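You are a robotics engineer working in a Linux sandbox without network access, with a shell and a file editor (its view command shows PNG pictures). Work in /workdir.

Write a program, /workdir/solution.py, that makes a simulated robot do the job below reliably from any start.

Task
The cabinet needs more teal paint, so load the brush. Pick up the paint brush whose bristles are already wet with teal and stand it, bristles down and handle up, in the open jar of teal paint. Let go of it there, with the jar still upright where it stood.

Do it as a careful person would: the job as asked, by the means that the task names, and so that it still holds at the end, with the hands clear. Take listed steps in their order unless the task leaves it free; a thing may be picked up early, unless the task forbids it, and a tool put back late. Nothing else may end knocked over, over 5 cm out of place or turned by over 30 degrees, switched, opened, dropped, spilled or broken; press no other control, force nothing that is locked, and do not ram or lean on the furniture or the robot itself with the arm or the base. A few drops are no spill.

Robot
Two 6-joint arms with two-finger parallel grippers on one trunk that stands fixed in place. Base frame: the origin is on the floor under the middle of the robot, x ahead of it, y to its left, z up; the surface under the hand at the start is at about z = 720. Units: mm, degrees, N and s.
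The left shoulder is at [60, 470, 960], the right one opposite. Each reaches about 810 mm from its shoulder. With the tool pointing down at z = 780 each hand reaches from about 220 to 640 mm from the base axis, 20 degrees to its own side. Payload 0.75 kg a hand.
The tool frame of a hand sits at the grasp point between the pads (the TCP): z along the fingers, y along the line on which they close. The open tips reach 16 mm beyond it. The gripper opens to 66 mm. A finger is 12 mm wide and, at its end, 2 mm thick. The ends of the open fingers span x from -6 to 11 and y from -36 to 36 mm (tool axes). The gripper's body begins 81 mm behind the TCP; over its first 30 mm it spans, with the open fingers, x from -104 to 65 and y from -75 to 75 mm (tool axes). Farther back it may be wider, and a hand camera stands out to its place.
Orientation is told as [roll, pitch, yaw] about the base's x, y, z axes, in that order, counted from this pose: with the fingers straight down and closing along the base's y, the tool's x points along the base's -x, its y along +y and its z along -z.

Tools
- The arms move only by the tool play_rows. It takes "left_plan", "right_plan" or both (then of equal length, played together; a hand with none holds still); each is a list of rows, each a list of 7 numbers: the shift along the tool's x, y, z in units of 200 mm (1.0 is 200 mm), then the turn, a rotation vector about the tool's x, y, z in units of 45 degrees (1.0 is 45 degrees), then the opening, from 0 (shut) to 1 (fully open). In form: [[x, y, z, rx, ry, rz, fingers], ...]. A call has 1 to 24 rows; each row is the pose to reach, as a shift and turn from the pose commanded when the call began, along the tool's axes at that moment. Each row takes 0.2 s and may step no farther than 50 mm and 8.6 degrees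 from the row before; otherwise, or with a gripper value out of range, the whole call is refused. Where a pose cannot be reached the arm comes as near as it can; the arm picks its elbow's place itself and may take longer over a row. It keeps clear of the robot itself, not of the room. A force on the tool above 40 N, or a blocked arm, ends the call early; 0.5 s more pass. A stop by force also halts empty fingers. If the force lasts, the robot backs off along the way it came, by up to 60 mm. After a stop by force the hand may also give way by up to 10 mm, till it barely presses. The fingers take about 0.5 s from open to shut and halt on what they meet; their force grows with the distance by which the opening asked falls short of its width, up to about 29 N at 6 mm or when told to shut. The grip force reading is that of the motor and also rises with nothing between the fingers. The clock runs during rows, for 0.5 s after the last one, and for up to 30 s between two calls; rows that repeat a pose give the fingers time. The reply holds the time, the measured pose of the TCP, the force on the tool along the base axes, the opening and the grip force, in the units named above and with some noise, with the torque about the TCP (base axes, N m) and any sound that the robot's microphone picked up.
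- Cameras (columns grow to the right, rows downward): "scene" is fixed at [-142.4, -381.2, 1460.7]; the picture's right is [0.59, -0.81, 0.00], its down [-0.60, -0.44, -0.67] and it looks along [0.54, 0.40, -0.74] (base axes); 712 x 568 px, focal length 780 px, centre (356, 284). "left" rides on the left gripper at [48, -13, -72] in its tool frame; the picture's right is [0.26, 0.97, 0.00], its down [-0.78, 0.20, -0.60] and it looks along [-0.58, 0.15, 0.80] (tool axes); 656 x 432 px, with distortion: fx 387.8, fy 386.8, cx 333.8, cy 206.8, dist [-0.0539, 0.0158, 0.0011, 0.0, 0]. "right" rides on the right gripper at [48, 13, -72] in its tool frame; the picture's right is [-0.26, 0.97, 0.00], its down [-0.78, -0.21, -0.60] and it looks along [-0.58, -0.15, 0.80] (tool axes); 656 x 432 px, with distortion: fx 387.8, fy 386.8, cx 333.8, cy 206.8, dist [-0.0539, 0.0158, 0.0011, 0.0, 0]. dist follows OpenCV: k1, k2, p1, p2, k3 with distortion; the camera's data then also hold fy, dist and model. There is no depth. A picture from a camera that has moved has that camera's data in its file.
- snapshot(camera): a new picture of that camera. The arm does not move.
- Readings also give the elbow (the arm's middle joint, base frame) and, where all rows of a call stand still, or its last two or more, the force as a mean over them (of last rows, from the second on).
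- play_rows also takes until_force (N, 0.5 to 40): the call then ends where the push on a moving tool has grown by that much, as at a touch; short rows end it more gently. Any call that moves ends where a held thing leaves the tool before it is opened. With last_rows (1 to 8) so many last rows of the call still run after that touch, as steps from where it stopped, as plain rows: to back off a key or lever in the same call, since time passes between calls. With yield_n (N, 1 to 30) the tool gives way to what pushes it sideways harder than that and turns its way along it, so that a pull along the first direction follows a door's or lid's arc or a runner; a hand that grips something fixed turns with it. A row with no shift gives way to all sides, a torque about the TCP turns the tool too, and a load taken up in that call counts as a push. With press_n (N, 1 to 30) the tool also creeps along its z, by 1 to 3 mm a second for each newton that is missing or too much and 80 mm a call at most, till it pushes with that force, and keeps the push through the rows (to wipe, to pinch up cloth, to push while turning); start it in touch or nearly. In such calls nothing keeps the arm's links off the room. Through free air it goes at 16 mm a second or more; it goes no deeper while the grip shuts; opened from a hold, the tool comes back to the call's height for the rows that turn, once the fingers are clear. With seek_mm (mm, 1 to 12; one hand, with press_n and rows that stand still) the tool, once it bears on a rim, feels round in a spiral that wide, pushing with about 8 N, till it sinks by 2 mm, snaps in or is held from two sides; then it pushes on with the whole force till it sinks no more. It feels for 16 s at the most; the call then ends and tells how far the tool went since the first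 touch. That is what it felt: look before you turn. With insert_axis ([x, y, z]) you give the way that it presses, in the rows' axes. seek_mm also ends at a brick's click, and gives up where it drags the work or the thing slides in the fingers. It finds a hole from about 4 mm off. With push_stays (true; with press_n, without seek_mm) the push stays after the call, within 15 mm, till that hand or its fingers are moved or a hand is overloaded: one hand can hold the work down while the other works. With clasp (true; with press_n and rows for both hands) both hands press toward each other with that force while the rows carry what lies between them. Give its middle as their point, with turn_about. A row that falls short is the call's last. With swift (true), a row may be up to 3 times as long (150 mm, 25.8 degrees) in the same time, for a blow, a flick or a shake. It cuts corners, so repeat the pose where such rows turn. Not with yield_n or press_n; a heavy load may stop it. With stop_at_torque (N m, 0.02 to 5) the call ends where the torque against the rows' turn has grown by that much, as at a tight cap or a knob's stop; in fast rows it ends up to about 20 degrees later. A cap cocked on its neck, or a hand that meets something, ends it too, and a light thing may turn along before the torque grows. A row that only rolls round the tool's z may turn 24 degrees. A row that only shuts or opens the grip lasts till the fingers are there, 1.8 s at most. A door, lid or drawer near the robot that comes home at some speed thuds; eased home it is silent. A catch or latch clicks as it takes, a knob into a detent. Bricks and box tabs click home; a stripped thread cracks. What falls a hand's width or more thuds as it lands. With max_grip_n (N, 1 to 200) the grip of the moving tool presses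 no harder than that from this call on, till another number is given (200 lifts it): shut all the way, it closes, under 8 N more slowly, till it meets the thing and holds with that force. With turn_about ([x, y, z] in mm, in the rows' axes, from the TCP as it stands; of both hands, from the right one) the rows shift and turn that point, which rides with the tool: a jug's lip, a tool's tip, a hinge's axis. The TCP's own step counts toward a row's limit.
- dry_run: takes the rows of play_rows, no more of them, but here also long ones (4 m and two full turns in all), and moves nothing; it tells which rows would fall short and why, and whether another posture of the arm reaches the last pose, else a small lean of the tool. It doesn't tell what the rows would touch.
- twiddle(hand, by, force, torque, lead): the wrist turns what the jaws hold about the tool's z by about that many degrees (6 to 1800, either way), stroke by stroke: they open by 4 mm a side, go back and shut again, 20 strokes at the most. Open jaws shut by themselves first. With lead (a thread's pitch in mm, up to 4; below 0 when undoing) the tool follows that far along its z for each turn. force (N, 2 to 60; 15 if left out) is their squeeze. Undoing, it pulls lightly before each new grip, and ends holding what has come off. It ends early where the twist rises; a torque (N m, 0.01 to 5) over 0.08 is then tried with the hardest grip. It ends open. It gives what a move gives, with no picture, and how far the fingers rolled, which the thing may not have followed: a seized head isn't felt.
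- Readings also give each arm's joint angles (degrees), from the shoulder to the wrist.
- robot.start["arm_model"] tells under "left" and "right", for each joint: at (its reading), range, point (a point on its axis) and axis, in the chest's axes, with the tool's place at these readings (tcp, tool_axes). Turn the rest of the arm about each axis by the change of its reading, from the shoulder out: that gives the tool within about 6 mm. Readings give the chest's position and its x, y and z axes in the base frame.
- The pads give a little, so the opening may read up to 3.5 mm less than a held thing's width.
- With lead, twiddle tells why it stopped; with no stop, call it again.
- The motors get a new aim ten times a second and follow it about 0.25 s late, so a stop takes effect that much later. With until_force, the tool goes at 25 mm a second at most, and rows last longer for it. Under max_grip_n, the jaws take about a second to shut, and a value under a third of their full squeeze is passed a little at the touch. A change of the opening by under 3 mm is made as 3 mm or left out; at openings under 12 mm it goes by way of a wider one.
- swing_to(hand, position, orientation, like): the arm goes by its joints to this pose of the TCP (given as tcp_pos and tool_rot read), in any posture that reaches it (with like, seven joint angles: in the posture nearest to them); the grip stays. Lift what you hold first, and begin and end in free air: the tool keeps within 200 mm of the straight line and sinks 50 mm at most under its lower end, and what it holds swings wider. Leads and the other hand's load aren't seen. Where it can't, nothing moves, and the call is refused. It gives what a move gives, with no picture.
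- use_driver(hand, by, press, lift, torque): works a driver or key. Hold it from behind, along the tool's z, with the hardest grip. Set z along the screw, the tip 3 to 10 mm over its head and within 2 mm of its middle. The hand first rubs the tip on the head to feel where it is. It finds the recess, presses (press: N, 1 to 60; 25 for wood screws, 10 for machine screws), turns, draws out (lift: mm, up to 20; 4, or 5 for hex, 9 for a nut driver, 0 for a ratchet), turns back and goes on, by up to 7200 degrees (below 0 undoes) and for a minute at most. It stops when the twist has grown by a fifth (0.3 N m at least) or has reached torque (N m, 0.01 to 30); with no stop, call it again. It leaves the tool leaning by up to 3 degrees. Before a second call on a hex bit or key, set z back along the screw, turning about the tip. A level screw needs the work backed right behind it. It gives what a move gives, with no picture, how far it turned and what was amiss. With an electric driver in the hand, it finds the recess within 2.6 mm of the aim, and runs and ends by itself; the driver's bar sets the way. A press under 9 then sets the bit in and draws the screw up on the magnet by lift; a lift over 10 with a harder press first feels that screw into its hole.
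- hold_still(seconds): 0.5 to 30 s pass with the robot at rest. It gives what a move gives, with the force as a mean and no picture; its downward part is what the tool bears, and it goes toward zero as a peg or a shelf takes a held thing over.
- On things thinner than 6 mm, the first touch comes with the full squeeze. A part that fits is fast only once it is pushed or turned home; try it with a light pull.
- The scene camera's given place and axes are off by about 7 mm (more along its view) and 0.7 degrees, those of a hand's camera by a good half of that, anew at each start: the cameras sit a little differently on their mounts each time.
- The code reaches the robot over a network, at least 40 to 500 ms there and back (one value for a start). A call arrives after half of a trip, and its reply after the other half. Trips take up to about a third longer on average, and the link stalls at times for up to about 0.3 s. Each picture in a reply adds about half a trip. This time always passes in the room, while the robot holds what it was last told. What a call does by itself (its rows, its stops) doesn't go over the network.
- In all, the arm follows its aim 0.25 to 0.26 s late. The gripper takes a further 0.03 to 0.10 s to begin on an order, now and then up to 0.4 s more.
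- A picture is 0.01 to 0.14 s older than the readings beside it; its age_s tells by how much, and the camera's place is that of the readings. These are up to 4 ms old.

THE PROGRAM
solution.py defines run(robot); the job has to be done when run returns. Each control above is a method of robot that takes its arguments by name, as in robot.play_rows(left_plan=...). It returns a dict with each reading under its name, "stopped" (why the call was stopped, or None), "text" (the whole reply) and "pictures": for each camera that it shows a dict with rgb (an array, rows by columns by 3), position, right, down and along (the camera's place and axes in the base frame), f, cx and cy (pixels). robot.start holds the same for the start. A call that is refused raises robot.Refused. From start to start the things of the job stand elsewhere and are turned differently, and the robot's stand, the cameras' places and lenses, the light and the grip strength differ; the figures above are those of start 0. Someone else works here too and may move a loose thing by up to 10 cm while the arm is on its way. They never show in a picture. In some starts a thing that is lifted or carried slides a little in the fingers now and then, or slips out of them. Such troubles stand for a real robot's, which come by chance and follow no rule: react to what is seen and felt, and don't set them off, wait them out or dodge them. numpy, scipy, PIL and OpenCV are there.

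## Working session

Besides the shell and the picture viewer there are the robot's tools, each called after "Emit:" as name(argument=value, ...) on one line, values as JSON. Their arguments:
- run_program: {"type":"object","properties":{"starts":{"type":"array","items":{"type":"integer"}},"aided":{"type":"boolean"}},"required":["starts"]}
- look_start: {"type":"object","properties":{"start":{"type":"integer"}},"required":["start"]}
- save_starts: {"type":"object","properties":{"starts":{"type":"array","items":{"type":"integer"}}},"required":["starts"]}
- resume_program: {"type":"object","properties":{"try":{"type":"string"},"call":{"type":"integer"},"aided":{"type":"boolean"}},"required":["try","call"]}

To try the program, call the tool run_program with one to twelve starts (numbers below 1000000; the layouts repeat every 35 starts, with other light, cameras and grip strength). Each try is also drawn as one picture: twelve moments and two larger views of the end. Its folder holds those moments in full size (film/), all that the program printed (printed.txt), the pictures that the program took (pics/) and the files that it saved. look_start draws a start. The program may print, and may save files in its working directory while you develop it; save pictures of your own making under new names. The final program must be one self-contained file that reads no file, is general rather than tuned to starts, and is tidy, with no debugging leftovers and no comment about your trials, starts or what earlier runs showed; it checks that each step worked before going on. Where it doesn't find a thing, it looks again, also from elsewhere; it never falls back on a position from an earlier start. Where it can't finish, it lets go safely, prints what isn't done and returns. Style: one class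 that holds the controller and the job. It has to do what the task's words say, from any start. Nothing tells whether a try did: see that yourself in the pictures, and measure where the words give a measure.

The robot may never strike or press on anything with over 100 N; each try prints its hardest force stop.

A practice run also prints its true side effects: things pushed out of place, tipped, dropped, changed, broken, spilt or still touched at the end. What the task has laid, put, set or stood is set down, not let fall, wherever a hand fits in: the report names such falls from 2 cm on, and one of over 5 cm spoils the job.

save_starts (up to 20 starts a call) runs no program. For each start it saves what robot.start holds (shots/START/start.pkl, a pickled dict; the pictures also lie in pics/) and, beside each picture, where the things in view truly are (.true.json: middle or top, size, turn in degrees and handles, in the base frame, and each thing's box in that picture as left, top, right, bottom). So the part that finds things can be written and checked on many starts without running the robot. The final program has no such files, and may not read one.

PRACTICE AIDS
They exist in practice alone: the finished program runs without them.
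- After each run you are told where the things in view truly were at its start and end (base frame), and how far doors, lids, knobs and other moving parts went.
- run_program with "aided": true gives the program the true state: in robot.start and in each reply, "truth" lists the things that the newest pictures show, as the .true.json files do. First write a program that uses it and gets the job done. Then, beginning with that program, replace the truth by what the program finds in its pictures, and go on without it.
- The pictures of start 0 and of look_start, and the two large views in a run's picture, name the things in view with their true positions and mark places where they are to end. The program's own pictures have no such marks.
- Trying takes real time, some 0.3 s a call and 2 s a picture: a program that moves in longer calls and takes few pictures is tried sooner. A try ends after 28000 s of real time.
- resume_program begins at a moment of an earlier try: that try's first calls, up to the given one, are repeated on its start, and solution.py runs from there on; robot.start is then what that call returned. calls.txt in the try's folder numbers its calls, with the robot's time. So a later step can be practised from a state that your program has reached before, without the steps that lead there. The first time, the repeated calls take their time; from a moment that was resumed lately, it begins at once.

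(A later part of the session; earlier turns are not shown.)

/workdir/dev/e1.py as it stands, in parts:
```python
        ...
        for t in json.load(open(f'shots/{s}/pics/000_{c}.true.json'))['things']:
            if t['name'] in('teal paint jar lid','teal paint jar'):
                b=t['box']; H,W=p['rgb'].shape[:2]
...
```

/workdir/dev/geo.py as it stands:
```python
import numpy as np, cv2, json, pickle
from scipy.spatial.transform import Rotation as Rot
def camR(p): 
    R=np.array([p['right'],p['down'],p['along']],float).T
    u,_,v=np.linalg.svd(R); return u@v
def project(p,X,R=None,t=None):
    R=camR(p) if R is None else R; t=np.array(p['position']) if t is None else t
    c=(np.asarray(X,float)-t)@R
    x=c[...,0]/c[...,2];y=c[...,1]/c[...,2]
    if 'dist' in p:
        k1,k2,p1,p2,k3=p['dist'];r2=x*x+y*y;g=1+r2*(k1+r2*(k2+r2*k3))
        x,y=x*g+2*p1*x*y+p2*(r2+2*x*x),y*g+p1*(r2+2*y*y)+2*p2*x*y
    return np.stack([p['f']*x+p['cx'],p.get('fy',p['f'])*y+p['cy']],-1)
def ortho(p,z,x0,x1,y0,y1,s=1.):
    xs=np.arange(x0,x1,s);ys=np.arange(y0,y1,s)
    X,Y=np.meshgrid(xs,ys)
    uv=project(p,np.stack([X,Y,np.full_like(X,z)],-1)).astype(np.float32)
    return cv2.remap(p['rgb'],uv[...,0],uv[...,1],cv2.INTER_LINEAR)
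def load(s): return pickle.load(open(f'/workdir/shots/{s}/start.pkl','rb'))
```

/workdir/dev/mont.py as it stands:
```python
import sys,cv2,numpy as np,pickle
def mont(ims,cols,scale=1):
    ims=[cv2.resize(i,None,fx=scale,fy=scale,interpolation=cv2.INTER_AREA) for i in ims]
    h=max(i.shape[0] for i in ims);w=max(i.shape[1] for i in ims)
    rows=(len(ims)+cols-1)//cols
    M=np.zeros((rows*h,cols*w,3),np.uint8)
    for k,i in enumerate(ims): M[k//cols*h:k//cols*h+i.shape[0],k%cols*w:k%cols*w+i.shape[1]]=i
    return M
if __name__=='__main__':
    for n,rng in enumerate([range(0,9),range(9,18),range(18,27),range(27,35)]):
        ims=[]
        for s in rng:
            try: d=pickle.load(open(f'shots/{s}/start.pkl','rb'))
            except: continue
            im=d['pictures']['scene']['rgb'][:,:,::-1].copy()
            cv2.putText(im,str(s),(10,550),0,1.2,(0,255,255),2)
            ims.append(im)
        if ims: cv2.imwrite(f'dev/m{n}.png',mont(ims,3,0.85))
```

```bash
cd /workdir; sed -i "s/if t\['name'\] in('teal paint jar lid','teal paint jar'):/if t['name'] in('teal paint jar lid','teal paint jar') and 'box' in t:/" dev/e1.py; python3 dev/e1.py
```

```text
0 sjar [0.4 0.1] slid [0.4 0.1] rlid [ 0.8 -1.2] 387.8 (432, 656, 3) None
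1 sjar [ 0.7 -0.5] rjar [-4.4  2.5] rlid [-3.1  2. ] 387.8 (432, 656, 3) None
2 sjar [ 0.1 -0. ] rlid [2.9 1.5] 387.8 (432, 656, 3) None
3 sjar [-0.6  0.8] slid [-0.6  1. ] rlid [-1.1 -3.4] 387.8 (432, 656, 3) None
4 sjar [-0.1  0.2] slid [-0.1  0.3] llid [ 3.2 -1. ] rjar [-2.5  1.5] rlid [-2.1  0.6] 387.8 (432, 656, 3) None
5 sjar [ 0.4 -0.6] ljar [ 3.8 -1.4] llid [8.5 2.4] rlid [ 2.1 -1.7] 387.8 (432, 656, 3) None
6 sjar [0.1 0.1] rlid [ 1.3 -3.1] 387.8 (432, 656, 3) None
7 sjar [ 0.5 -0.2] rlid [-0.9 -1. ] 387.8 (432, 656, 3) None
8 sjar [0.1 0.4] slid [-0.1  0.3] rjar [-1.6  2.5] rlid [-2.   2.3] 387.8 (432, 656, 3) None
9 sjar [-0.4  0.3] slid [-0.4  0.3] rjar [-0.4  0.1] rlid [-0.3 -0.4] 387.8 (432, 656, 3) None
10 sjar [0.1 0.1] 387.8 (432, 656, 3) None
11 sjar [ 0.7 -0.2] slid [ 0.7 -0.3] rlid [-0.  -0.2] 387.8 (432, 656, 3) None
12 sjar [-0.   0.3] slid [0.  0.4] rlid [0.5 0.4] 387.8 (432, 656, 3) None
13 sjar [-0.1 -0.3] slid [-0.1 -0.3] rlid [-0.4  2. ] 387.8 (432, 656, 3) None
14 sjar [ 0.3 -0. ] slid [0.2 0.1] rlid [ 3.2 -2.7] 387.8 (432, 656, 3) None
15 sjar [-0.   0.1] slid [0.1 0.3] rlid [-1.1 -0.8] 387.8 (432, 656, 3) None
16 sjar [-0.  -0.4] slid [ 0.1 -0.3] rlid [-0.6  0.6] 387.8 (432, 656, 3) None
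17 sjar [0.6 0.3] rlid [ 0.6 -0.6] 387.8 (432, 656, 3) None
18 sjar [0.4 0. ] ljar [4.9 1. ] rjar [-4.6 -0.5] rlid [-2.8 -0. ] 387.8 (432, 656, 3) None
19 sjar [ 0.1 -0.9] llid [-1.5 -1.3] rlid [-2.8  2.5] 387.8 (432, 656, 3) None
20 sjar [ 0.3 -0.1] slid [ 0.2 -0.1] 387.8 (432, 656, 3) None
21 sjar [ 0.6 -1.4] rlid [-0.9  1.4] 387.8 (432, 656, 3) None
22 sjar [0.3 0. ] slid [0.3 0. ] ljar [-1.2  2.4] rjar [-0.1  1.9] rlid [1.3 3. ] 387.8 (432, 656, 3) None
23 sjar [ 0.2 -0.4] llid [-2.3 -6.6] 387.8 (432, 656, 3) None
24 sjar [ 0.1 -0.1] rlid [ 3.8 -3.1] 387.8 (432, 656, 3) None
25 sjar [-0.5 -0.1] rjar [-1.8  1.2] rlid [-0.7  0.4] 387.8 (432, 656, 3) None
26 sjar [-0.8  0.4] slid [-0.9  0.4] llid [-1.8 -0.1] rlid [-1.9 -0.2] 387.8 (432, 656, 3) None
27 sjar [0.4 0.9] rjar [2.2 0.2] 387.8 (432, 656, 3) None
28 sjar [-0.7 -0.6] rjar [ 4.2 -0.8] 387.8 (432, 656, 3) None
29 sjar [-0.2 -1. ] slid [-0.5 -0.8] llid [ 6.3 -2.7] rlid [ 1.5 -2.7] 387.8 (432, 656, 3) None
30 sjar [0.1 0.2] slid [0.2 0.2] rjar [3.1 2.8] rlid [1.8 3. ] 387.8 (432, 656, 3) None
31 sjar [0.3 0.1] slid [0.4 0. ] rlid [-3.4  3.1] 387.8 (432, 656, 3) None
32 sjar [-0.3 -0.1] llid [3.3 2.9] rjar [3.5 1.7] rlid [2.6 2.1] 387.8 (432, 656, 3) None
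33 sjar [ 0.7 -0.1] slid [ 0.6 -0.1] rlid [-2.2 -0.3] 387.8 (432, 656, 3) None
34 sjar [-0.1  0.1] slid [-0.   0.1] llid [ 0.8 -5.8] rlid [-1.  -1.9] 387.8 (432, 656, 3) None
```

View /workdir/dev/o.png

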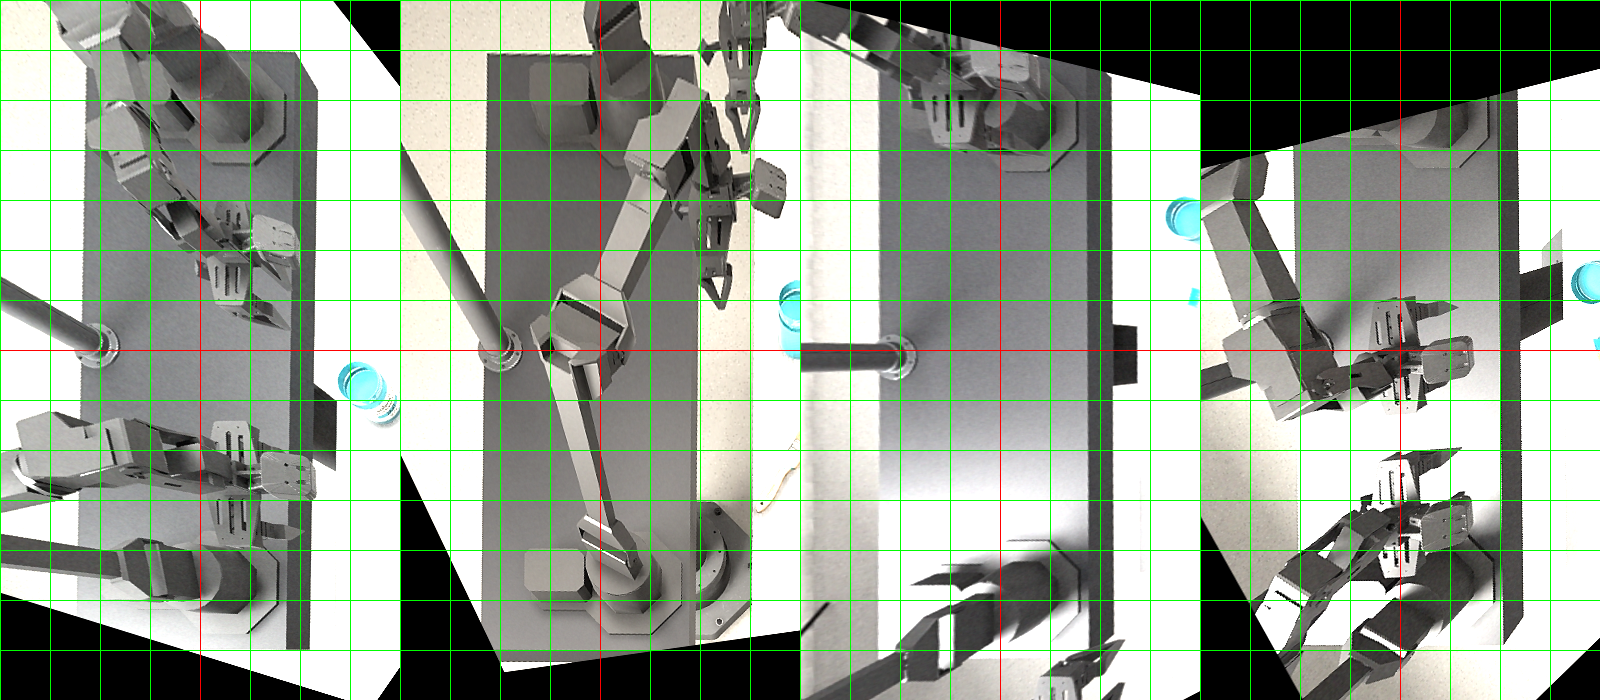

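```bash
cd /workdir; cat > dev/base.py <<'E'
import pickle, time
import numpy as np
import cv2
from scipy.spatial.transform import Rotation as Rot
DOWN = np.diag([-1., 1., -1.])
def rv(v): return Rot.from_rotvec(v).as_matrix()
def Rz(d): return rv([0,0,np.radians(d)])
def Ry(d): return rv([0,np.radians(d),0])
def Rx(d): return rv([np.radians(d),0,0])
class B:
    def __init__(s, robot):
        s.r=robot; s.last=robot.start; s.log=[('start',robot.start)]; s.grip={'left':1.,'right':1.}
    def call(s,name,**k):
        rep=getattr(s.r,name)(**k)
        if name!='dry_run' and 'left_tcp_pos' in rep: s.last=rep
        s.log.append((name,rep)); return rep
    def pose(s,h):
        return np.array(s.last[h+'_tcp_pos']), Rot.from_euler('xyz',s.last[h+'_tool_rot'],degrees=True).as_matrix()@DOWN
    def rows(s,h,p,R,step=40,turn=8,n=None):
        p0,R0=s.pose(h); d=R0.T@(np.array(p)-p0); w=Rot.from_matrix(R0.T@R).as_rotvec(degrees=True)
        n=n or max(1,int(np.ceil(max(np.linalg.norm(d)/step,np.linalg.norm(w)/turn))))
        return [list(d*k/n/200)+list(w*k/n/45)+[s.grip[h]] for k in range(1,n+1)]
    def go(s,h,p,R,step=40,turn=8,**k):
        rep=s.call('play_rows',**{h+'_plan':s.rows(h,p,R,step,turn)},**k)
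        q,Q=s.pose(h)
        print('go',h,np.round(p),'err',np.round(q-p,1),np.round(Rot.from_matrix(Q@R.T).as_rotvec(degrees=True),1),'F',rep[h+'_force'],'t',rep['time'],rep['stopped'],list(rep['pictures']))
        return rep
    def save(s): pickle.dump(s.log,open('log.pkl','wb'))
    def thing(s,n):
        for _,r in s.log[::-1]:
            t=r.get('truth')
            if t:
                if isinstance(t,dict): t=t.get('things',t)
                for x in t:
                    if x['name']==n: return x
E
cat dev/base.py > solution.py; cat >> solution.py <<'E'
def run(robot):
    b=B(robot)
    print(robot.start['truth'])
    br=b.thing('wet paint brush'); jar=b.thing('teal paint jar')
    c=np.array(br['centre']); J=np.array(jar['centre'])
    for tgt in ([120,200,780],[260,200,736],[230,200,736]):
        rep=b.call('dry_run',left_plan=b.rows('left',tgt,DOWN,n=12)); print(rep['text'], list(rep))
    rep=b.go('right',[330,-300,1000],DOWN); print(rep['text'], list(rep))
    R=Rz(br['yaw'])@DOWN
    rep=b.call('swing_to',hand='left',position=[c[0],c[1],900],orientation=[0,0,br['yaw']]); print(rep['text'])
    u=Rz(br['yaw'])@[1,0,0]
    b.go('left',c-u*40+[0,0,170],R@Ry(0))
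    rep=b.call('snapshot',camera='left'); print(rep['text'],list(rep))
    b.go('left',c-u*90+[0,0,170],Rz(br['yaw'])@Ry(25)@DOWN)
    b.call('snapshot',camera='left')
    b.go('left',c+u*20+[0,0,130],Rz(br['yaw'])@Ry(30)@DOWN)
    b.call('snapshot',camera='left')
    b.go('left',c-u*140+[0,0,100],Rz(br['yaw'])@Ry(-20)@DOWN)
    b.call('snapshot',camera='left')
    b.go('left',[330,300,1000],Rz(br['yaw'])@DOWN)
    b.go('right',J+[-60,0,160],DOWN)
    b.call('snapshot',camera='right')
    b.go('right',J+[0,0,120],Ry(20)@DOWN)
    b.call('snapshot',camera='right')
    b.call('snapshot',camera='scene')
    b.save()
E
```

```text
(no output)
```

Emit:
run_program(starts=[1], aided=true)

```text
start 1: the program crashed; ended at 2 s after 5 calls; force stops 0; side effects: none; picture: runs/003_start1/film.png
truly, at the start (base frame, mm): wet paint brush middle [324.0, 95.0, 727.0], turned 123.0 degrees; teal paint jar middle [394.0, -77.0, 764.0], turned 88.0 degrees; used stir stick middle [440.0, 308.0, 722.0], turned -85.0 degrees; teal paint jar lid middle [475.0, -197.0, 727.0], turned -90.0 degrees; sanding block middle [550.0, 338.0, 735.0], turned -75.0 degrees; black rag middle [470.0, -357.0, 734.0], its own corners [[495.0, -351.0, 721.0], [501.0, -296.0, 721.0], [393.0, -324.0, 721.0], [474.0, -455.0, 721.0]], 42% lying open; narrow paint brush middle [642.0, 110.0, 725.0], turned -94.0 degrees; pink rag middle [555.0, -398.0, 734.0], its own corners [[552.0, -424.0, 721.0], [498.0, -435.0, 721.0], [516.0, -324.0, 721.0], [654.0, -393.0, 721.0]], 42% lying open
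truly, at the end (base frame, mm): wet paint brush middle [324.0, 95.0, 727.0], turned 123.0 degrees; teal paint jar middle [394.0, -77.0, 764.0], turned 88.0 degrees; used stir stick middle [440.0, 308.0, 722.0], turned -85.0 degrees; black rag middle [470.0, -357.0, 734.0], its own corners [[495.0, -351.0, 721.0], [501.0, -296.0, 721.0], [393.0, -324.0, 721.0], [474.0, -455.0, 721.0]], 42% lying open; teal paint jar lid middle [475.0, -197.0, 727.0], turned -90.0 degrees; sanding block middle [550.0, 338.0, 735.0], turned -75.0 degrees; pink rag middle [555.0, -398.0, 734.0], its own corners [[552.0, -424.0, 721.0], [498.0, -435.0, 721.0], [516.0, -324.0, 721.0], [654.0, -393.0, 721.0]], 42% lying open; coral paint jar middle [459.0, -539.0, 754.0], turned -50.0 degrees; narrow paint brush middle [642.0, 110.0, 725.0], turned -94.0 degrees; white paint tray middle [581.0, -507.0, 730.0], turned -81.0 degrees
hort by 7.0 mm and 0.0 degrees; no clear posture reaches the last pose from here) ['stopped', 'text', 'left hand would fall short', 'truth', 'pictures']
every row is in reach ['stopped', 'text', 'every row is in reach', 'truth', 'pictures']
left hand would fall short: row 12 (row 12: the arm would meet the robot's body; short by 16.0 mm and 0.0 degrees; no clear posture reaches the last pose from here; it does with the tool turned by [-11.0, 11.0, 0.0] degrees about the base axes) ['stopped', 'text', 'left hand would fall short', 'truth', 'pictures']
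go right [ 330 -300 1000] err [-1.4  0.5 -4.7] [-0.2  0.6  0.1] F [11.8, 8.3, 3.0] t 2.2 None []
time: 2.2
left_tcp_pos: [365.7, 202.8, 994.4]
left_tool_rot: [0.3, 0.5, 0.0]
left_force: [-3.3, 3.5, -2.4]
left_ft_torque: [-0.08, -0.13, -0.03]
left_opening: 65.9
left_grasp_force: 0.0
left_joint angles: [41.1, 10.3, 0.0, 89.4, 0.1, 81.0, 41.0]
left_elbow: [145.0, 395.9, 1245.0]
right_tcp_pos: [328.6, -299.5, 995.3]
right_tool_rot: [-0.2, 0.6, 0.1]
right_force: [11.8, 8.3, 3.0]
right_ft_torque: [-0.3, 0.31, 0.02]
right_opening: 65.9
right_grasp_force: 0.1
right_joint angles: [32.3, -5.8, 0.0, 109.2, 0.2, 77.3, 32.1]
right_elbow: [83.8, -454.9, 1264.1]
right joints allow a turn about the tool's z of: [140.0, -200.0]
chest position: [-0.2, 0.1, 959.9]
chest axes: [[1.0, 0.0, 0.0], [0.0, 1.0, 0.0], [0.0, 0.0, 1.0]] ['stopped', 'text', 'time', 'left_tcp_pos', 'left_tool_rot', 'left_force', 'left_ft_torque', 'left_opening', 'left_grasp_force', 'left_joint angles', 'left_elbow', 'right_tcp_pos', 'right_tool_rot', 'right_force', 'right_ft_torque', 'right_opening', 'right_grasp_force', 'right_joint angles', 'right_elbow', "right joints allow a turn about the tool's z of", 'chest position', 'chest axes', 'truth', 'pictures']
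Traceback (most recent call last):
  File "solution.py", line 45, in run
    rep=b.call('swing_to',hand='left',position=[c[0],c[1],900],orientation=[0,0,br['yaw']]); print(rep['text'])
  File "solution.py", line 14, in call
    rep=getattr(s.r,name)(**k)
Refused: it found no way there; nothing moved
```

```bash
cd /workdir; ls runs runs/003_start1 runs/003_start1/pics 2>/dev/null; cat runs/003_start1/calls.txt | cut -c1-200; head -c 2500 runs/003_start1/printed.txt | tail -c 900
```

```text
runs:
003_start1

runs/003_start1:
calls.txt
film
film.png
pics
printed.txt
solution.py

runs/003_start1/pics:
000_left.json
000_left.png
000_right.json
000_right.png
000_scene.json
000_scene.png
1 0.1 s dry_run
2 0.2 s dry_run
3 0.3 s dry_run
4 2.2 s play_rows
by 7.0 mm and 0.0 degrees; no clear posture reaches the last pose from here) ['stopped', 'text', 'left hand would fall short', 'truth', 'pictures']
every row is in reach ['stopped', 'text', 'every row is in reach', 'truth', 'pictures']
left hand would fall short: row 12 (row 12: the arm would meet the robot's body; short by 16.0 mm and 0.0 degrees; no clear posture reaches the last pose from here; it does with the tool turned by [-11.0, 11.0, 0.0] degrees about the base axes) ['stopped', 'text', 'left hand would fall short', 'truth', 'pictures']
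go right [ 330 -300 1000] err [-1.4  0.5 -4.7] [-0.2  0.6  0.1] F [11.8, 8.3, 3.0] t 2.2 None []
time: 2.2
left_tcp_pos: [365.7, 202.8, 994.4]
left_tool_rot: [0.3, 0.5, 0.0]
left_force: [-3.3, 3.5, -2.4]
left_ft_torque: [-0.08, -0.13, -0.03]
left_opening: 65.9
left_grasp_force: 0.0
left_joint angles: [41.1, 10.3, 0.0, 89.4, 0.1, 81.0, 41.0]
left_
```

```bash
cd /workdir; cat >> dev/base.py <<'E'
SG={'left':-1,'right':1}
LIM=np.array([[-175,175],[-104,70],[2,178],[-175,175],[-105,126],[-175,175]],float)
L1,DL,L2,L3=305.94,11.31,300.,199.7
def sh(h): return np.array([60.,-470*SG[h],960.])
def fk(h,q):
    s=SG[h];A=Rz(s*q[0]);e=sh(h)+A@Ry(q[1]+DL)@[0,0,L1];F=A@Ry(q[1]+q[2]);w=e+F@[0,0,L2]
    R=F@Rz(s*q[3])@Ry(q[4])@Rz(s*q[5]);return w+R[:,2]*L3,R,e,w
def ik(h,p,R):
    s=SG[h];w=np.array(p)-R[:,2]*L3-sh(h);az=np.degrees(np.arctan2(w[1],w[0]));r=np.hypot(w[0],w[1]);d=np.linalg.norm(w)
    c=(d*d-L1*L1-L2*L2)/(2*L1*L2)
    if abs(c)>1: return []
    b=np.arccos(c);up=np.degrees(np.arctan2(r,w[2])-np.arctan2(L2*np.sin(b),L1+L2*np.cos(b)))
    q2=up-DL;q4=np.degrees(b)+DL;W=(Rz(az)@Ry(q2+q4)).T@R
    a=np.degrees(np.arctan2(W[1,2],W[0,2]));be=np.degrees(np.arccos(np.clip(W[2,2],-1,1)));g=np.degrees(np.arctan2(W[2,1],-W[2,0]))
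    wr=lambda x:(x+180)%360-180
    return [np.array([s*az,q2,q4,s*a,be,s*g]),np.array([s*az,q2,q4,wr(s*a+180),-be,wr(s*g+180)])]
def margin(q): return min((q-LIM[:,0]).min(),(LIM[:,1]-q).min())
def rpy(R): return list(Rot.from_matrix(R@DOWN).as_euler('xyz',degrees=True))
E
cat dev/base.py > solution.py; cat >> solution.py <<'E'
def run(robot):
    import re
    b=B(robot)
    q=np.delete(robot.start['left_joint angles'],2); print(fk('left',q)[0],b.pose('left')[0],ik('left',*b.pose('left')),q)
    b.go('right',[330,-350,1050],DOWN)
    b.go('left',[250,100,1050],DOWN)
    p0,R0=b.pose('left')
    def row(p,R): return list(R0.T@(np.array(p)-p0)/200)+list(Rot.from_matrix(R0.T@R).as_rotvec(degrees=True)/45)+[1.]
    for az in (0,45,90,135,180):
      for tilt in (0,20,30,40,50,60,75):
        if tilt==0 and az: continue
        d=np.array([np.sin(np.radians(tilt))*np.cos(np.radians(az)),np.sin(np.radians(tilt))*np.sin(np.radians(az)),np.cos(np.radians(tilt))])
        ax=np.cross(d,[0,0,1.]); Rt=rv(ax/np.linalg.norm(ax)*np.radians(tilt)) if tilt else np.eye(3)
        best=None
        for yaw in range(-180,180,15):
            R=Rz(yaw)@DOWN@Rt
            w=np.array([60,60.,0])+R[:,2]*80
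            m=min([max([-99]+[margin(x) for x in ik('left',[w[0],w[1],z],R)[:1]]) for z in (850,950)])
            sc=min(m,25)-abs(yaw+60)/30
            if best is None or sc>best[0]: best=(sc,R,w,yaw)
        _,R,w,yaw=best
        zs=930-4*np.arange(23)
        rows=[row([w[0],w[1],1020],R)]+[row([w[0],w[1],z],R) for z in zs]
        t=b.call('dry_run',left_plan=rows)['text']
        m=re.search(r'rows? (\d+)',t)
        print(az,tilt,yaw,'z',zs[int(m.group(1))-2] if m else None,t[27:130])
    br=b.thing('wet paint brush'); jar=b.thing('teal paint jar')
    c=np.array(br['centre']); J=np.array(jar['centre'])
    y=br['yaw']-180
    u=Rz(y)@[1,0,0]
    b.go('left',c-u*40+[0,0,250],Rz(y)@DOWN)
    b.go('left',c-u*40+[0,0,170],Rz(y)@DOWN)
    rep=b.call('snapshot',camera='left'); print(rep['text'][:300],list(rep))
    b.go('left',c+u*20+[0,0,130],Rz(y)@Ry(30)@DOWN)
    b.call('snapshot',camera='left')
    b.go('left',c+u*20+[0,0,60],Rz(y)@Ry(20)@DOWN)
    b.call('snapshot',camera='left')
    b.go('left',[330,300,1000],DOWN)
    b.go('right',J+[-60,0,160],DOWN)
    b.call('snapshot',camera='right')
    b.go('right',J+[0,0,120],Ry(20)@DOWN)
    b.call('snapshot',camera='right')
    b.call('snapshot',camera='scene')
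    b.save()
E
```

```text
(no output)
```

Emit:
run_program(starts=[1], aided=true)

```text
start 1: the program ran to its end; ended at 20 s after 46 calls; force stops 0; side effects: none; picture: runs/004_start1/film.png
truly, at the start (base frame, mm): wet paint brush middle [324.0, 95.0, 727.0], turned 123.0 degrees; teal paint jar middle [394.0, -77.0, 764.0], turned 88.0 degrees; used stir stick middle [440.0, 308.0, 722.0], turned -85.0 degrees; teal paint jar lid middle [475.0, -197.0, 727.0], turned -90.0 degrees; sanding block middle [550.0, 338.0, 735.0], turned -75.0 degrees; black rag middle [470.0, -357.0, 734.0], its own corners [[495.0, -351.0, 721.0], [501.0, -296.0, 721.0], [393.0, -324.0, 721.0], [474.0, -455.0, 721.0]], 42% lying open; narrow paint brush middle [642.0, 110.0, 725.0], turned -94.0 degrees; pink rag middle [555.0, -398.0, 734.0], its own corners [[552.0, -424.0, 721.0], [498.0, -435.0, 721.0], [516.0, -324.0, 721.0], [654.0, -393.0, 721.0]], 42% lying open
truly, at the end (base frame, mm): wet paint brush middle [324.0, 95.0, 727.0], turned 123.0 degrees; teal paint jar middle [394.0, -77.0, 764.0], turned 88.0 degrees; teal paint jar lid middle [475.0, -197.0, 727.0], turned -90.0 degrees; used stir stick middle [440.0, 308.0, 722.0], turned -85.0 degrees; black rag middle [470.0, -357.0, 734.0], its own corners [[495.0, -351.0, 721.0], [501.0, -296.0, 721.0], [393.0, -324.0, 721.0], [474.0, -455.0, 721.0]], 42% lying open; narrow paint brush middle [642.0, 110.0, 725.0], turned -94.0 degrees; sanding block middle [550.0, 338.0, 735.0], turned -75.0 degrees; pink rag middle [555.0, -398.0, 734.0], its own corners [[552.0, -424.0, 721.0], [498.0, -435.0, 721.0], [516.0, -324.0, 721.0], [654.0, -393.0, 721.0]], 42% lying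 open
rm would meet the robot's body; short by 6.0 mm and 0.0 degre
90 60 -60 z 866  row 18, 19, 20, 21, 22, 23, 24 (row 18: the arm would meet the robot's body; short by 4.0 mm and 0.0 d
90 75 -60 z 878  row 15, 16, 17, 18, 19, 20, 21, 22, 23, 24 (row 15: the arm would meet the robot's body; short by 5.0 
135 20 -60 z 850  row 22, 23, 24 (row 22: the arm would meet the robot's body; short by 4.0 mm and 0.0 degrees; no clear
135 30 -60 z 854  row 21, 22, 23, 24 (row 21: the arm would meet the robot's body; short by 4.0 mm and 0.0 degrees; no c
135 40 -60 z 854  row 21, 22, 23, 24 (row 21: the arm would meet the robot's body; short by 6.0 mm and 0.0 degrees; no c
135 50 -60 z 858  row 20, 21, 22, 23, 24 (row 20: the arm would meet the robot's body; short by 4.0 mm and 0.0 degrees; 
135 60 -60 z 858  row 20, 21, 22, 23, 24 (row 20: the arm would meet the robot's body; short by 4.0 mm and 0.0 degrees; 
135 75 -45 z 882  row 14, 15, 16, 17, 18, 19, 20, 21, 22, 23, 24 (row 14: the arm would meet the robot's body; short by 
180 20 -60 z 842  row 24 (row 24: the arm would meet the robot's body; short by 5.0 mm and 0.0 degrees; no clear posture
180 30 -60 z 842  row 24 (row 24: the arm would meet the robot's body; short by 4.0 mm and 0.0 degrees; no clear posture
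180 40 -30 z 842  row 24 (row 24: the arm would meet the robot's body; short by 3.0 mm and 0.0 degrees; no clear posture
180 50 -30 z 842  row 24 (row 24: the arm would meet the robot's body; short by 5.0 mm and 0.0 degrees; no clear posture
180 60 -15 z 866  row 18, 19, 20, 21, 22, 23, 24 (row 18: the arm would meet the robot's body; short by 5.0 mm and 0.0 d
180 75 0 z 906  row 8, 9, 10, 11, 12, 13, 14, 15, 16, 17, 18, 19, 20, 21, 22, 23, 24 (row 8: the arm would meet the ro
go left [302. 129. 977.] err [-0.9 -0.6  8.1] [-0.6 -0.6  0.3] F [0.5, -2.1, 5.8] t 9.6 None []
go left [302. 129. 897.] err [0.4 0.7 2.2] [ 0.1  0.2 -0.2] F [1.4, -2.1, 5.4] t 10.8 None []
taken ['stopped', 'text', 'taken', 'truth', 'pictures']
go left [335.  78. 857.] err [ 0.7  1.3 -7.6] [0.1 0.4 0.1] F [-16.5, 25.4, -0.1] t 12.6 None []
go left [335.  78. 787.] err [ -2.1   4.3 -16.2] [ 2.2  1.3 -0. ] F [14.3, -20.7, -7.9] t 13.8 None []
go left [ 330  300 1000] err [-0.4 -0.5  1.4] [-1.8 -1.1 -0.6] F [10.9, -7.6, 2.0] t 16.2 None []
go right [334. -77. 924.] err [ 4.2 -0.4 10.7] [ 0.4 -0.4 -0.1] F [-11.1, -14.9, -3.9] t 18.4 None []
go right [394. -77. 884.] err [-3.3  3.3 -2.3] [-0.7 -0.6  0.1] F [-19.0, -18.7, -2.2] t 19.8 None []
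```

```bash
cd /workdir; cut -c1-24 runs/004_start1/printed.txt | head -36 | tr '\n' '|'; head -3 runs/004_start1/printed.txt; ls runs/004_start1/pics; cat > dev/pm.py <<'E'
import sys,glob,cv2
from mont import mont
fs=sys.argv[3:]
cv2.imwrite('/workdir/dev/o.png',mont([cv2.imread(f) for f in fs],int(sys.argv[1]),float(sys.argv[2])))
E
python3 dev/pm.py 3 1 $(ls runs/004_start1/pics/*.png | grep -v 000_)
```

```text
[365.67900967 202.882373|       41.07599484]), ar|        -80.86102819, -1|go right [ 330 -350 1050|go left [ 250  100 1050]|0 0 -60 z 842  row 24 (r|0 20 -60 z 842  row 24 (|0 30 -60 z 842  row 24 (|0 40 -60 z 842  row 24 (|0 50 -60 z 842  row 24 (|0 60 -45 z 842  row 24 (|0 75 -15 z 866  row 18, |45 20 -60 z 850  row 22,|45 30 -60 z 854  row 21,|45 40 -60 z 858  row 20,|45 50 -60 z 858  row 20,|45 60 -60 z 858  row 20,|45 75 -75 z 870  row 17,|90 20 -60 z 854  row 21,|90 30 -60 z 858  row 20,|90 40 -60 z 862  row 19,|90 50 -60 z 862  row 19,|90 60 -60 z 866  row 18,|90 75 -60 z 878  row 15,|135 20 -60 z 850  row 22|135 30 -60 z 854  row 21|135 40 -60 z 854  row 21|135 50 -60 z 858  row 20|135 60 -60 z 858  row 20|135 75 -45 z 882  row 14|180 20 -60 z 842  row 24|180 30 -60 z 842  row 24|180 40 -30 z 842  row 24|180 50 -30 z 842  row 24|180 60 -15 z 866  row 18|180 75 0 z 906  row 8, 9|[365.67900967 202.88237311 994.20454309] [365.7 202.9 994.3] [array([41.09431563, 10.21473503, 89.49825567,  0.10387263, 80.86102819,
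       41.07599484]), array([  41.09431563,   10.21473503,   89.49825567, -179.89612737,
        -80.86102819, -138.92400516])] [41.1 10.3 89.4  0.1 81.  41. ]
000_left.json
000_left.png
000_right.json
000_right.png
000_scene.json
000_scene.png
038_left.json
038_left.png
040_left.json
040_left.png
042_left.json
042_left.png
046_right.json
046_right.png
048_right.json
048_right.png
049_scene.json
049_scene.png
```

View /workdir/dev/o.png

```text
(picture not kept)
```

```bash
cd /workdir; cat dev/base.py > solution.py; cat >> solution.py <<'E'
def run(robot):
    import re
    b=B(robot)
    br=b.thing('wet paint brush'); jar=b.thing('teal paint jar')
    c=np.array(br['centre']); J=np.array(jar['centre'])
    b.go('right',[330,-350,1050],DOWN)
    b.go('left',[300,150,1000],DOWN)
    p0,R0=b.pose('left')
    def row(p,R,g=1.): return list(R0.T@(np.array(p)-p0)/200)+list(Rot.from_matrix(R0.T@R).as_rotvec(degrees=True)/45)+[g]
    for yaw,tilt,z in [(0,0,736),(-90,0,736),(-45,0,736),(-135,0,736),(0,0,800),(-90,0,800),(0,0,835),(0,30,736),(0,-25,736),(-90,30,736),(-90,-30,736),(-160,0,736)]:
        R=Rz(yaw)@Ry(tilt)@DOWN
        xs=330-7*np.arange(23)
        rows=[row([340,150,z],R)]+[row([x,150,z],R) for x in xs]
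        t=b.call('dry_run',left_plan=rows)['text']
        m=re.search(r'\(row (\d+): (.*?); short by ([\d.]+)',t)
        print(yaw,tilt,z,'x',(xs[int(m.group(1))-2]+float(m.group(3)),m.group(2)) if m else t)
    y=br['yaw']-180
    u=Rz(y)@[1,0,0]
    b.go('left',c+[0,0,230],Rz(y)@Ry(30)@DOWN)
    b.go('left',c+u*10+[0,0,160],Rz(y)@Ry(33)@DOWN)
    b.call('snapshot',camera='left')
    b.go('left',[420,120,950],Rz(0)@DOWN)
    b.go('right',[400,-200,960],Rz(90)@Ry(-50)@DOWN)
    b.call('snapshot',camera='right')
    b.go('left',[420,120,950],Rz(-90)@DOWN)
    b.call('snapshot',camera='right')
    b.grip['left']=0.22
    b.go('left',[420,120,930],Rz(-90)@DOWN)
    b.call('snapshot',camera='left')
    b.go('right',J+[0,-140,110],Rz(90)@Ry(-20)@DOWN)
    b.call('snapshot',camera='right')
    b.save()
E
```

```text
(no output)
```

Emit:
run_program(starts=[1], aided=true)

```text
start 1: the program ran to its end; ended at 20 s after 26 calls; force stops 0; side effects: none; picture: runs/005_start1/film.png
truly, at the start (base frame, mm): wet paint brush middle [324.0, 95.0, 727.0], turned 123.0 degrees; teal paint jar middle [394.0, -77.0, 764.0], turned 88.0 degrees; used stir stick middle [440.0, 308.0, 722.0], turned -85.0 degrees; teal paint jar lid middle [475.0, -197.0, 727.0], turned -90.0 degrees; sanding block middle [550.0, 338.0, 735.0], turned -75.0 degrees; black rag middle [470.0, -357.0, 734.0], its own corners [[495.0, -351.0, 721.0], [501.0, -296.0, 721.0], [393.0, -324.0, 721.0], [474.0, -455.0, 721.0]], 42% lying open; narrow paint brush middle [642.0, 110.0, 725.0], turned -94.0 degrees; pink rag middle [555.0, -398.0, 734.0], its own corners [[552.0, -424.0, 721.0], [498.0, -435.0, 721.0], [516.0, -324.0, 721.0], [654.0, -393.0, 721.0]],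 42% lying open
truly, at the end (base frame, mm): wet paint brush middle [324.0, 95.0, 727.0], turned 123.0 degrees; teal paint jar middle [394.0, -77.0, 764.0], turned 88.0 degrees; teal paint jar lid middle [475.0, -197.0, 727.0], turned -90.0 degrees; black rag middle [470.0, -357.0, 734.0], its own corners [[495.0, -351.0, 721.0], [501.0, -296.0, 721.0], [393.0, -324.0, 721.0], [474.0, -455.0, 721.0]], 42% lying open; used stir stick middle [440.0, 308.0, 722.0], turned -85.0 degrees; pink rag middle [555.0, -398.0, 734.0], its own corners [[552.0, -424.0, 721.0], [498.0, -435.0, 721.0], [516.0, -324.0, 721.0], [654.0, -393.0, 721.0]], 42% lying open; narrow paint brush middle [642.0, 110.0, 725.0], turned -94.0 degrees; sanding block middle [550.0, 338.0, 735.0], turned -75.0 degrees; wide paint brush middle [711.0, 110.0, 728.0], turned -82.0 degrees; water mister trigger middle [690.0, 469.0, 900.0], turned to -0.0 degrees (shut 0.0, open 20.0)
truly, parts that move: mirror door turns from 0 (shut) to 120 (open) degrees: 0 at the start, 0 to 0 on the way, 0 at the end; water mister trigger turns from 0 (shut) to 20 (open) degrees: -0 at the start, -0 to -0 on the way, -0 at the end
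go right [ 330 -350 1050] err [ 1.7  1.9 -6.4] [0.2 0.4 0.1] F [11.8, 5.4, 2.7] t 1.8 None []
go left [ 300  150 1000] err [ 1.9 -0.8 -8.5] [ 1.2  0.7 -0.1] F [11.6, -14.5, 2.4] t 3.0 None []
0 0 736 x (np.float64(241.0), "the arm would meet the robot's body")
-90 0 736 x (np.float64(250.0), "the arm would meet the robot's body")
-45 0 736 x (np.float64(240.0), "the arm would meet the robot's body")
-135 0 736 x (np.float64(240.0), "the arm would meet the robot's body")
0 0 800 x (np.float64(192.0), "the arm would meet the robot's body")
-90 0 800 x (np.float64(226.0), "the arm would meet the robot's body")
0 0 835 x (np.float64(185.0), "the arm would meet the robot's body")
0 30 736 x every row is in reach
0 -25 736 x (np.float64(267.0), "the arm would meet the robot's body")
-90 30 736 x (np.float64(250.0), "the arm would meet the robot's body")
-90 -30 736 x (np.float64(250.0), "the arm would meet the robot's body")
-160 0 736 x (np.float64(220.0), "the arm would meet the robot's body")
go left [324.  95. 957.] err [-0.9  1.8 12.2] [-1.6 -1.   0.5] F [-15.7, 22.7, -6.8] t 6.7 None []
go left [329.  87. 887.] err [-0.1  1.1  3. ] [ 0.6  0.1 -0.1] F [-11.0, 16.7, 1.3] t 8.1 None []
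go left [420 120 950] err [ -2.1  -3.5 -20. ] [ 1.1  1.7 -0.7] F [17.7, -17.6, 2.4] t 10.7 None []
go right [ 400 -200  960] err [-1.8 -0.9  9.3] [-0.3 -0.7 -0.1] F [-13.5, -2.7, -1.7] t 14.0 None []
go left [420 120 950] err [ 0.4  0.5 -2.1] [0.3 0.1 0.6] F [5.4, -7.9, -4.8] t 17.2 None []
go left [420 120 930] err [ 2.1 -1.   9.5] [-0.6 -0.4 -0.1] F [13.1, -13.8, 1.9] t 18.2 None []
go right [ 394. -217.  874.] err [-3.7  1.3  0.2] [ 0.7  0.7 -0.2] F [-11.2, -7.8, 1.2] t 19.8 None []
```

```bash
cd /workdir; python3 dev/pm.py 3 0.9 $(ls runs/005_start1/pics/*.png | grep -v 000_); ls runs/005_start1 runs/005_start1/pics | tr '\n' ' '
```

```text
runs/005_start1: calls.txt film film.png log.pkl pics printed.txt solution.py  runs/005_start1/pics: 000_left.json 000_left.png 000_right.json 000_right.png 000_scene.json 000_scene.png 018_left.json 018_left.png 022_right.json 022_right.png 024_right.json 024_right.png 026_left.json 026_left.png 029_right.json 029_right.png 
```

View /workdir/dev/o.png

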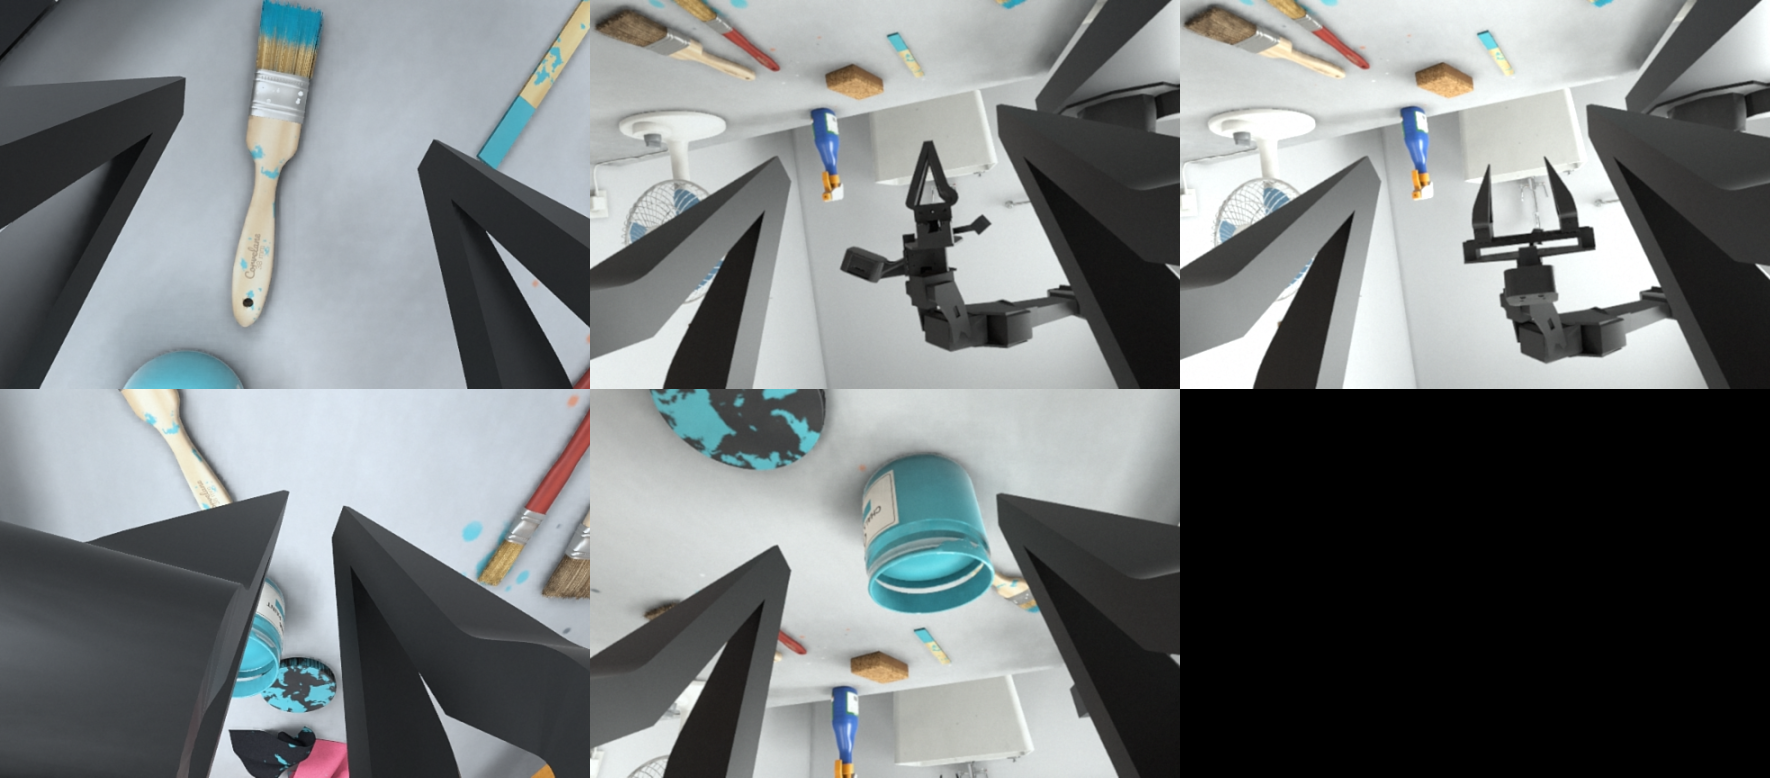

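```bash
cd /workdir; cat > dev/e2.py <<'E'
from geo import *
from base import *
L=pickle.load(open('runs/005_start1/log.pkl','rb'))
pics=[];last=None
for n,r in L:
    if 'left_tcp_pos' in r: last=r
    if n=='snapshot': pics.append((list(r['pictures'].values())[0],last))
def plane(p,o,a,b,ra,rb,s,grid=20):
    A,Bb=np.meshgrid(np.arange(*ra,s),np.arange(*rb,s))
    uv=project(p,o+A[...,None]*a+Bb[...,None]*b).astype(np.float32)
    im=cv2.remap(p['rgb'],uv[...,0],uv[...,1],cv2.INTER_CUBIC)[:,:,::-1].copy()
    ov=im.copy()
    for x in range(ra[0]//grid*grid,ra[1],grid): cv2.line(ov,(int((x-ra[0])/s),0),(int((x-ra[0])/s),2000),(0,0,255) if x%100==0 else (0,200,0))
    for x in range(rb[0]//grid*grid,rb[1],grid): cv2.line(ov,(0,int((x-rb[0])/s)),(2000,int((x-rb[0])/s)),(0,0,255) if x%100==0 else (0,200,0))
    return cv2.addWeighted(im,.7,ov,.3,0)
def hitp(p,u,v,o,n):
    x=cv2.undistortPoints(np.array([[[u,v]]],float),np.array([[p['f'],0,p['cx']],[0,p['fy'],p['cy']],[0,0,1]]),p['dist'])[0,0]
    r=camR(p)@[x[0],x[1],1]; return p['position']+r*((o-p['position'])@n)/(r@n)
p=pics[0][0];Z=np.array([0,0,1.]);o=np.array([0,0,730.])
tip=hitp(p,327,4,o,Z);end=hitp(p,271,363,o,Z);print(tip,end,np.linalg.norm(tip-end))
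a=(end-tip)/np.linalg.norm(end-tip)
im1=plane(p,tip,a,np.cross(a,Z),(-10,240),(-40,40),0.2,10)
ims=[]
for k,ax in((1,0),(2,1)):
    p,r=pics[k];P=np.array(r['left_tcp_pos']);R=Rot.from_euler('xyz',r['left_tool_rot'],degrees=True).as_matrix()@DOWN
    n=R[:,1-ax]
    t=hitp(p,(929-590)/.9,141/.9,P,n) if k==1 else hitp(p,(1516-1180)/.9,160/.9,P,n)
    ims.append(plane(p,t-16*R[:,2],R[:,ax],R[:,2],(-130,120),(-240,30),0.4))
cv2.imwrite('dev/o.png',np.vstack([im1,np.hstack(ims)]))
E
python3 dev/e2.py
```

```text
[261.42251614 180.71721205 730.        ] [399.27945299  -7.11329266 730.        ] 232.9910589226567
```

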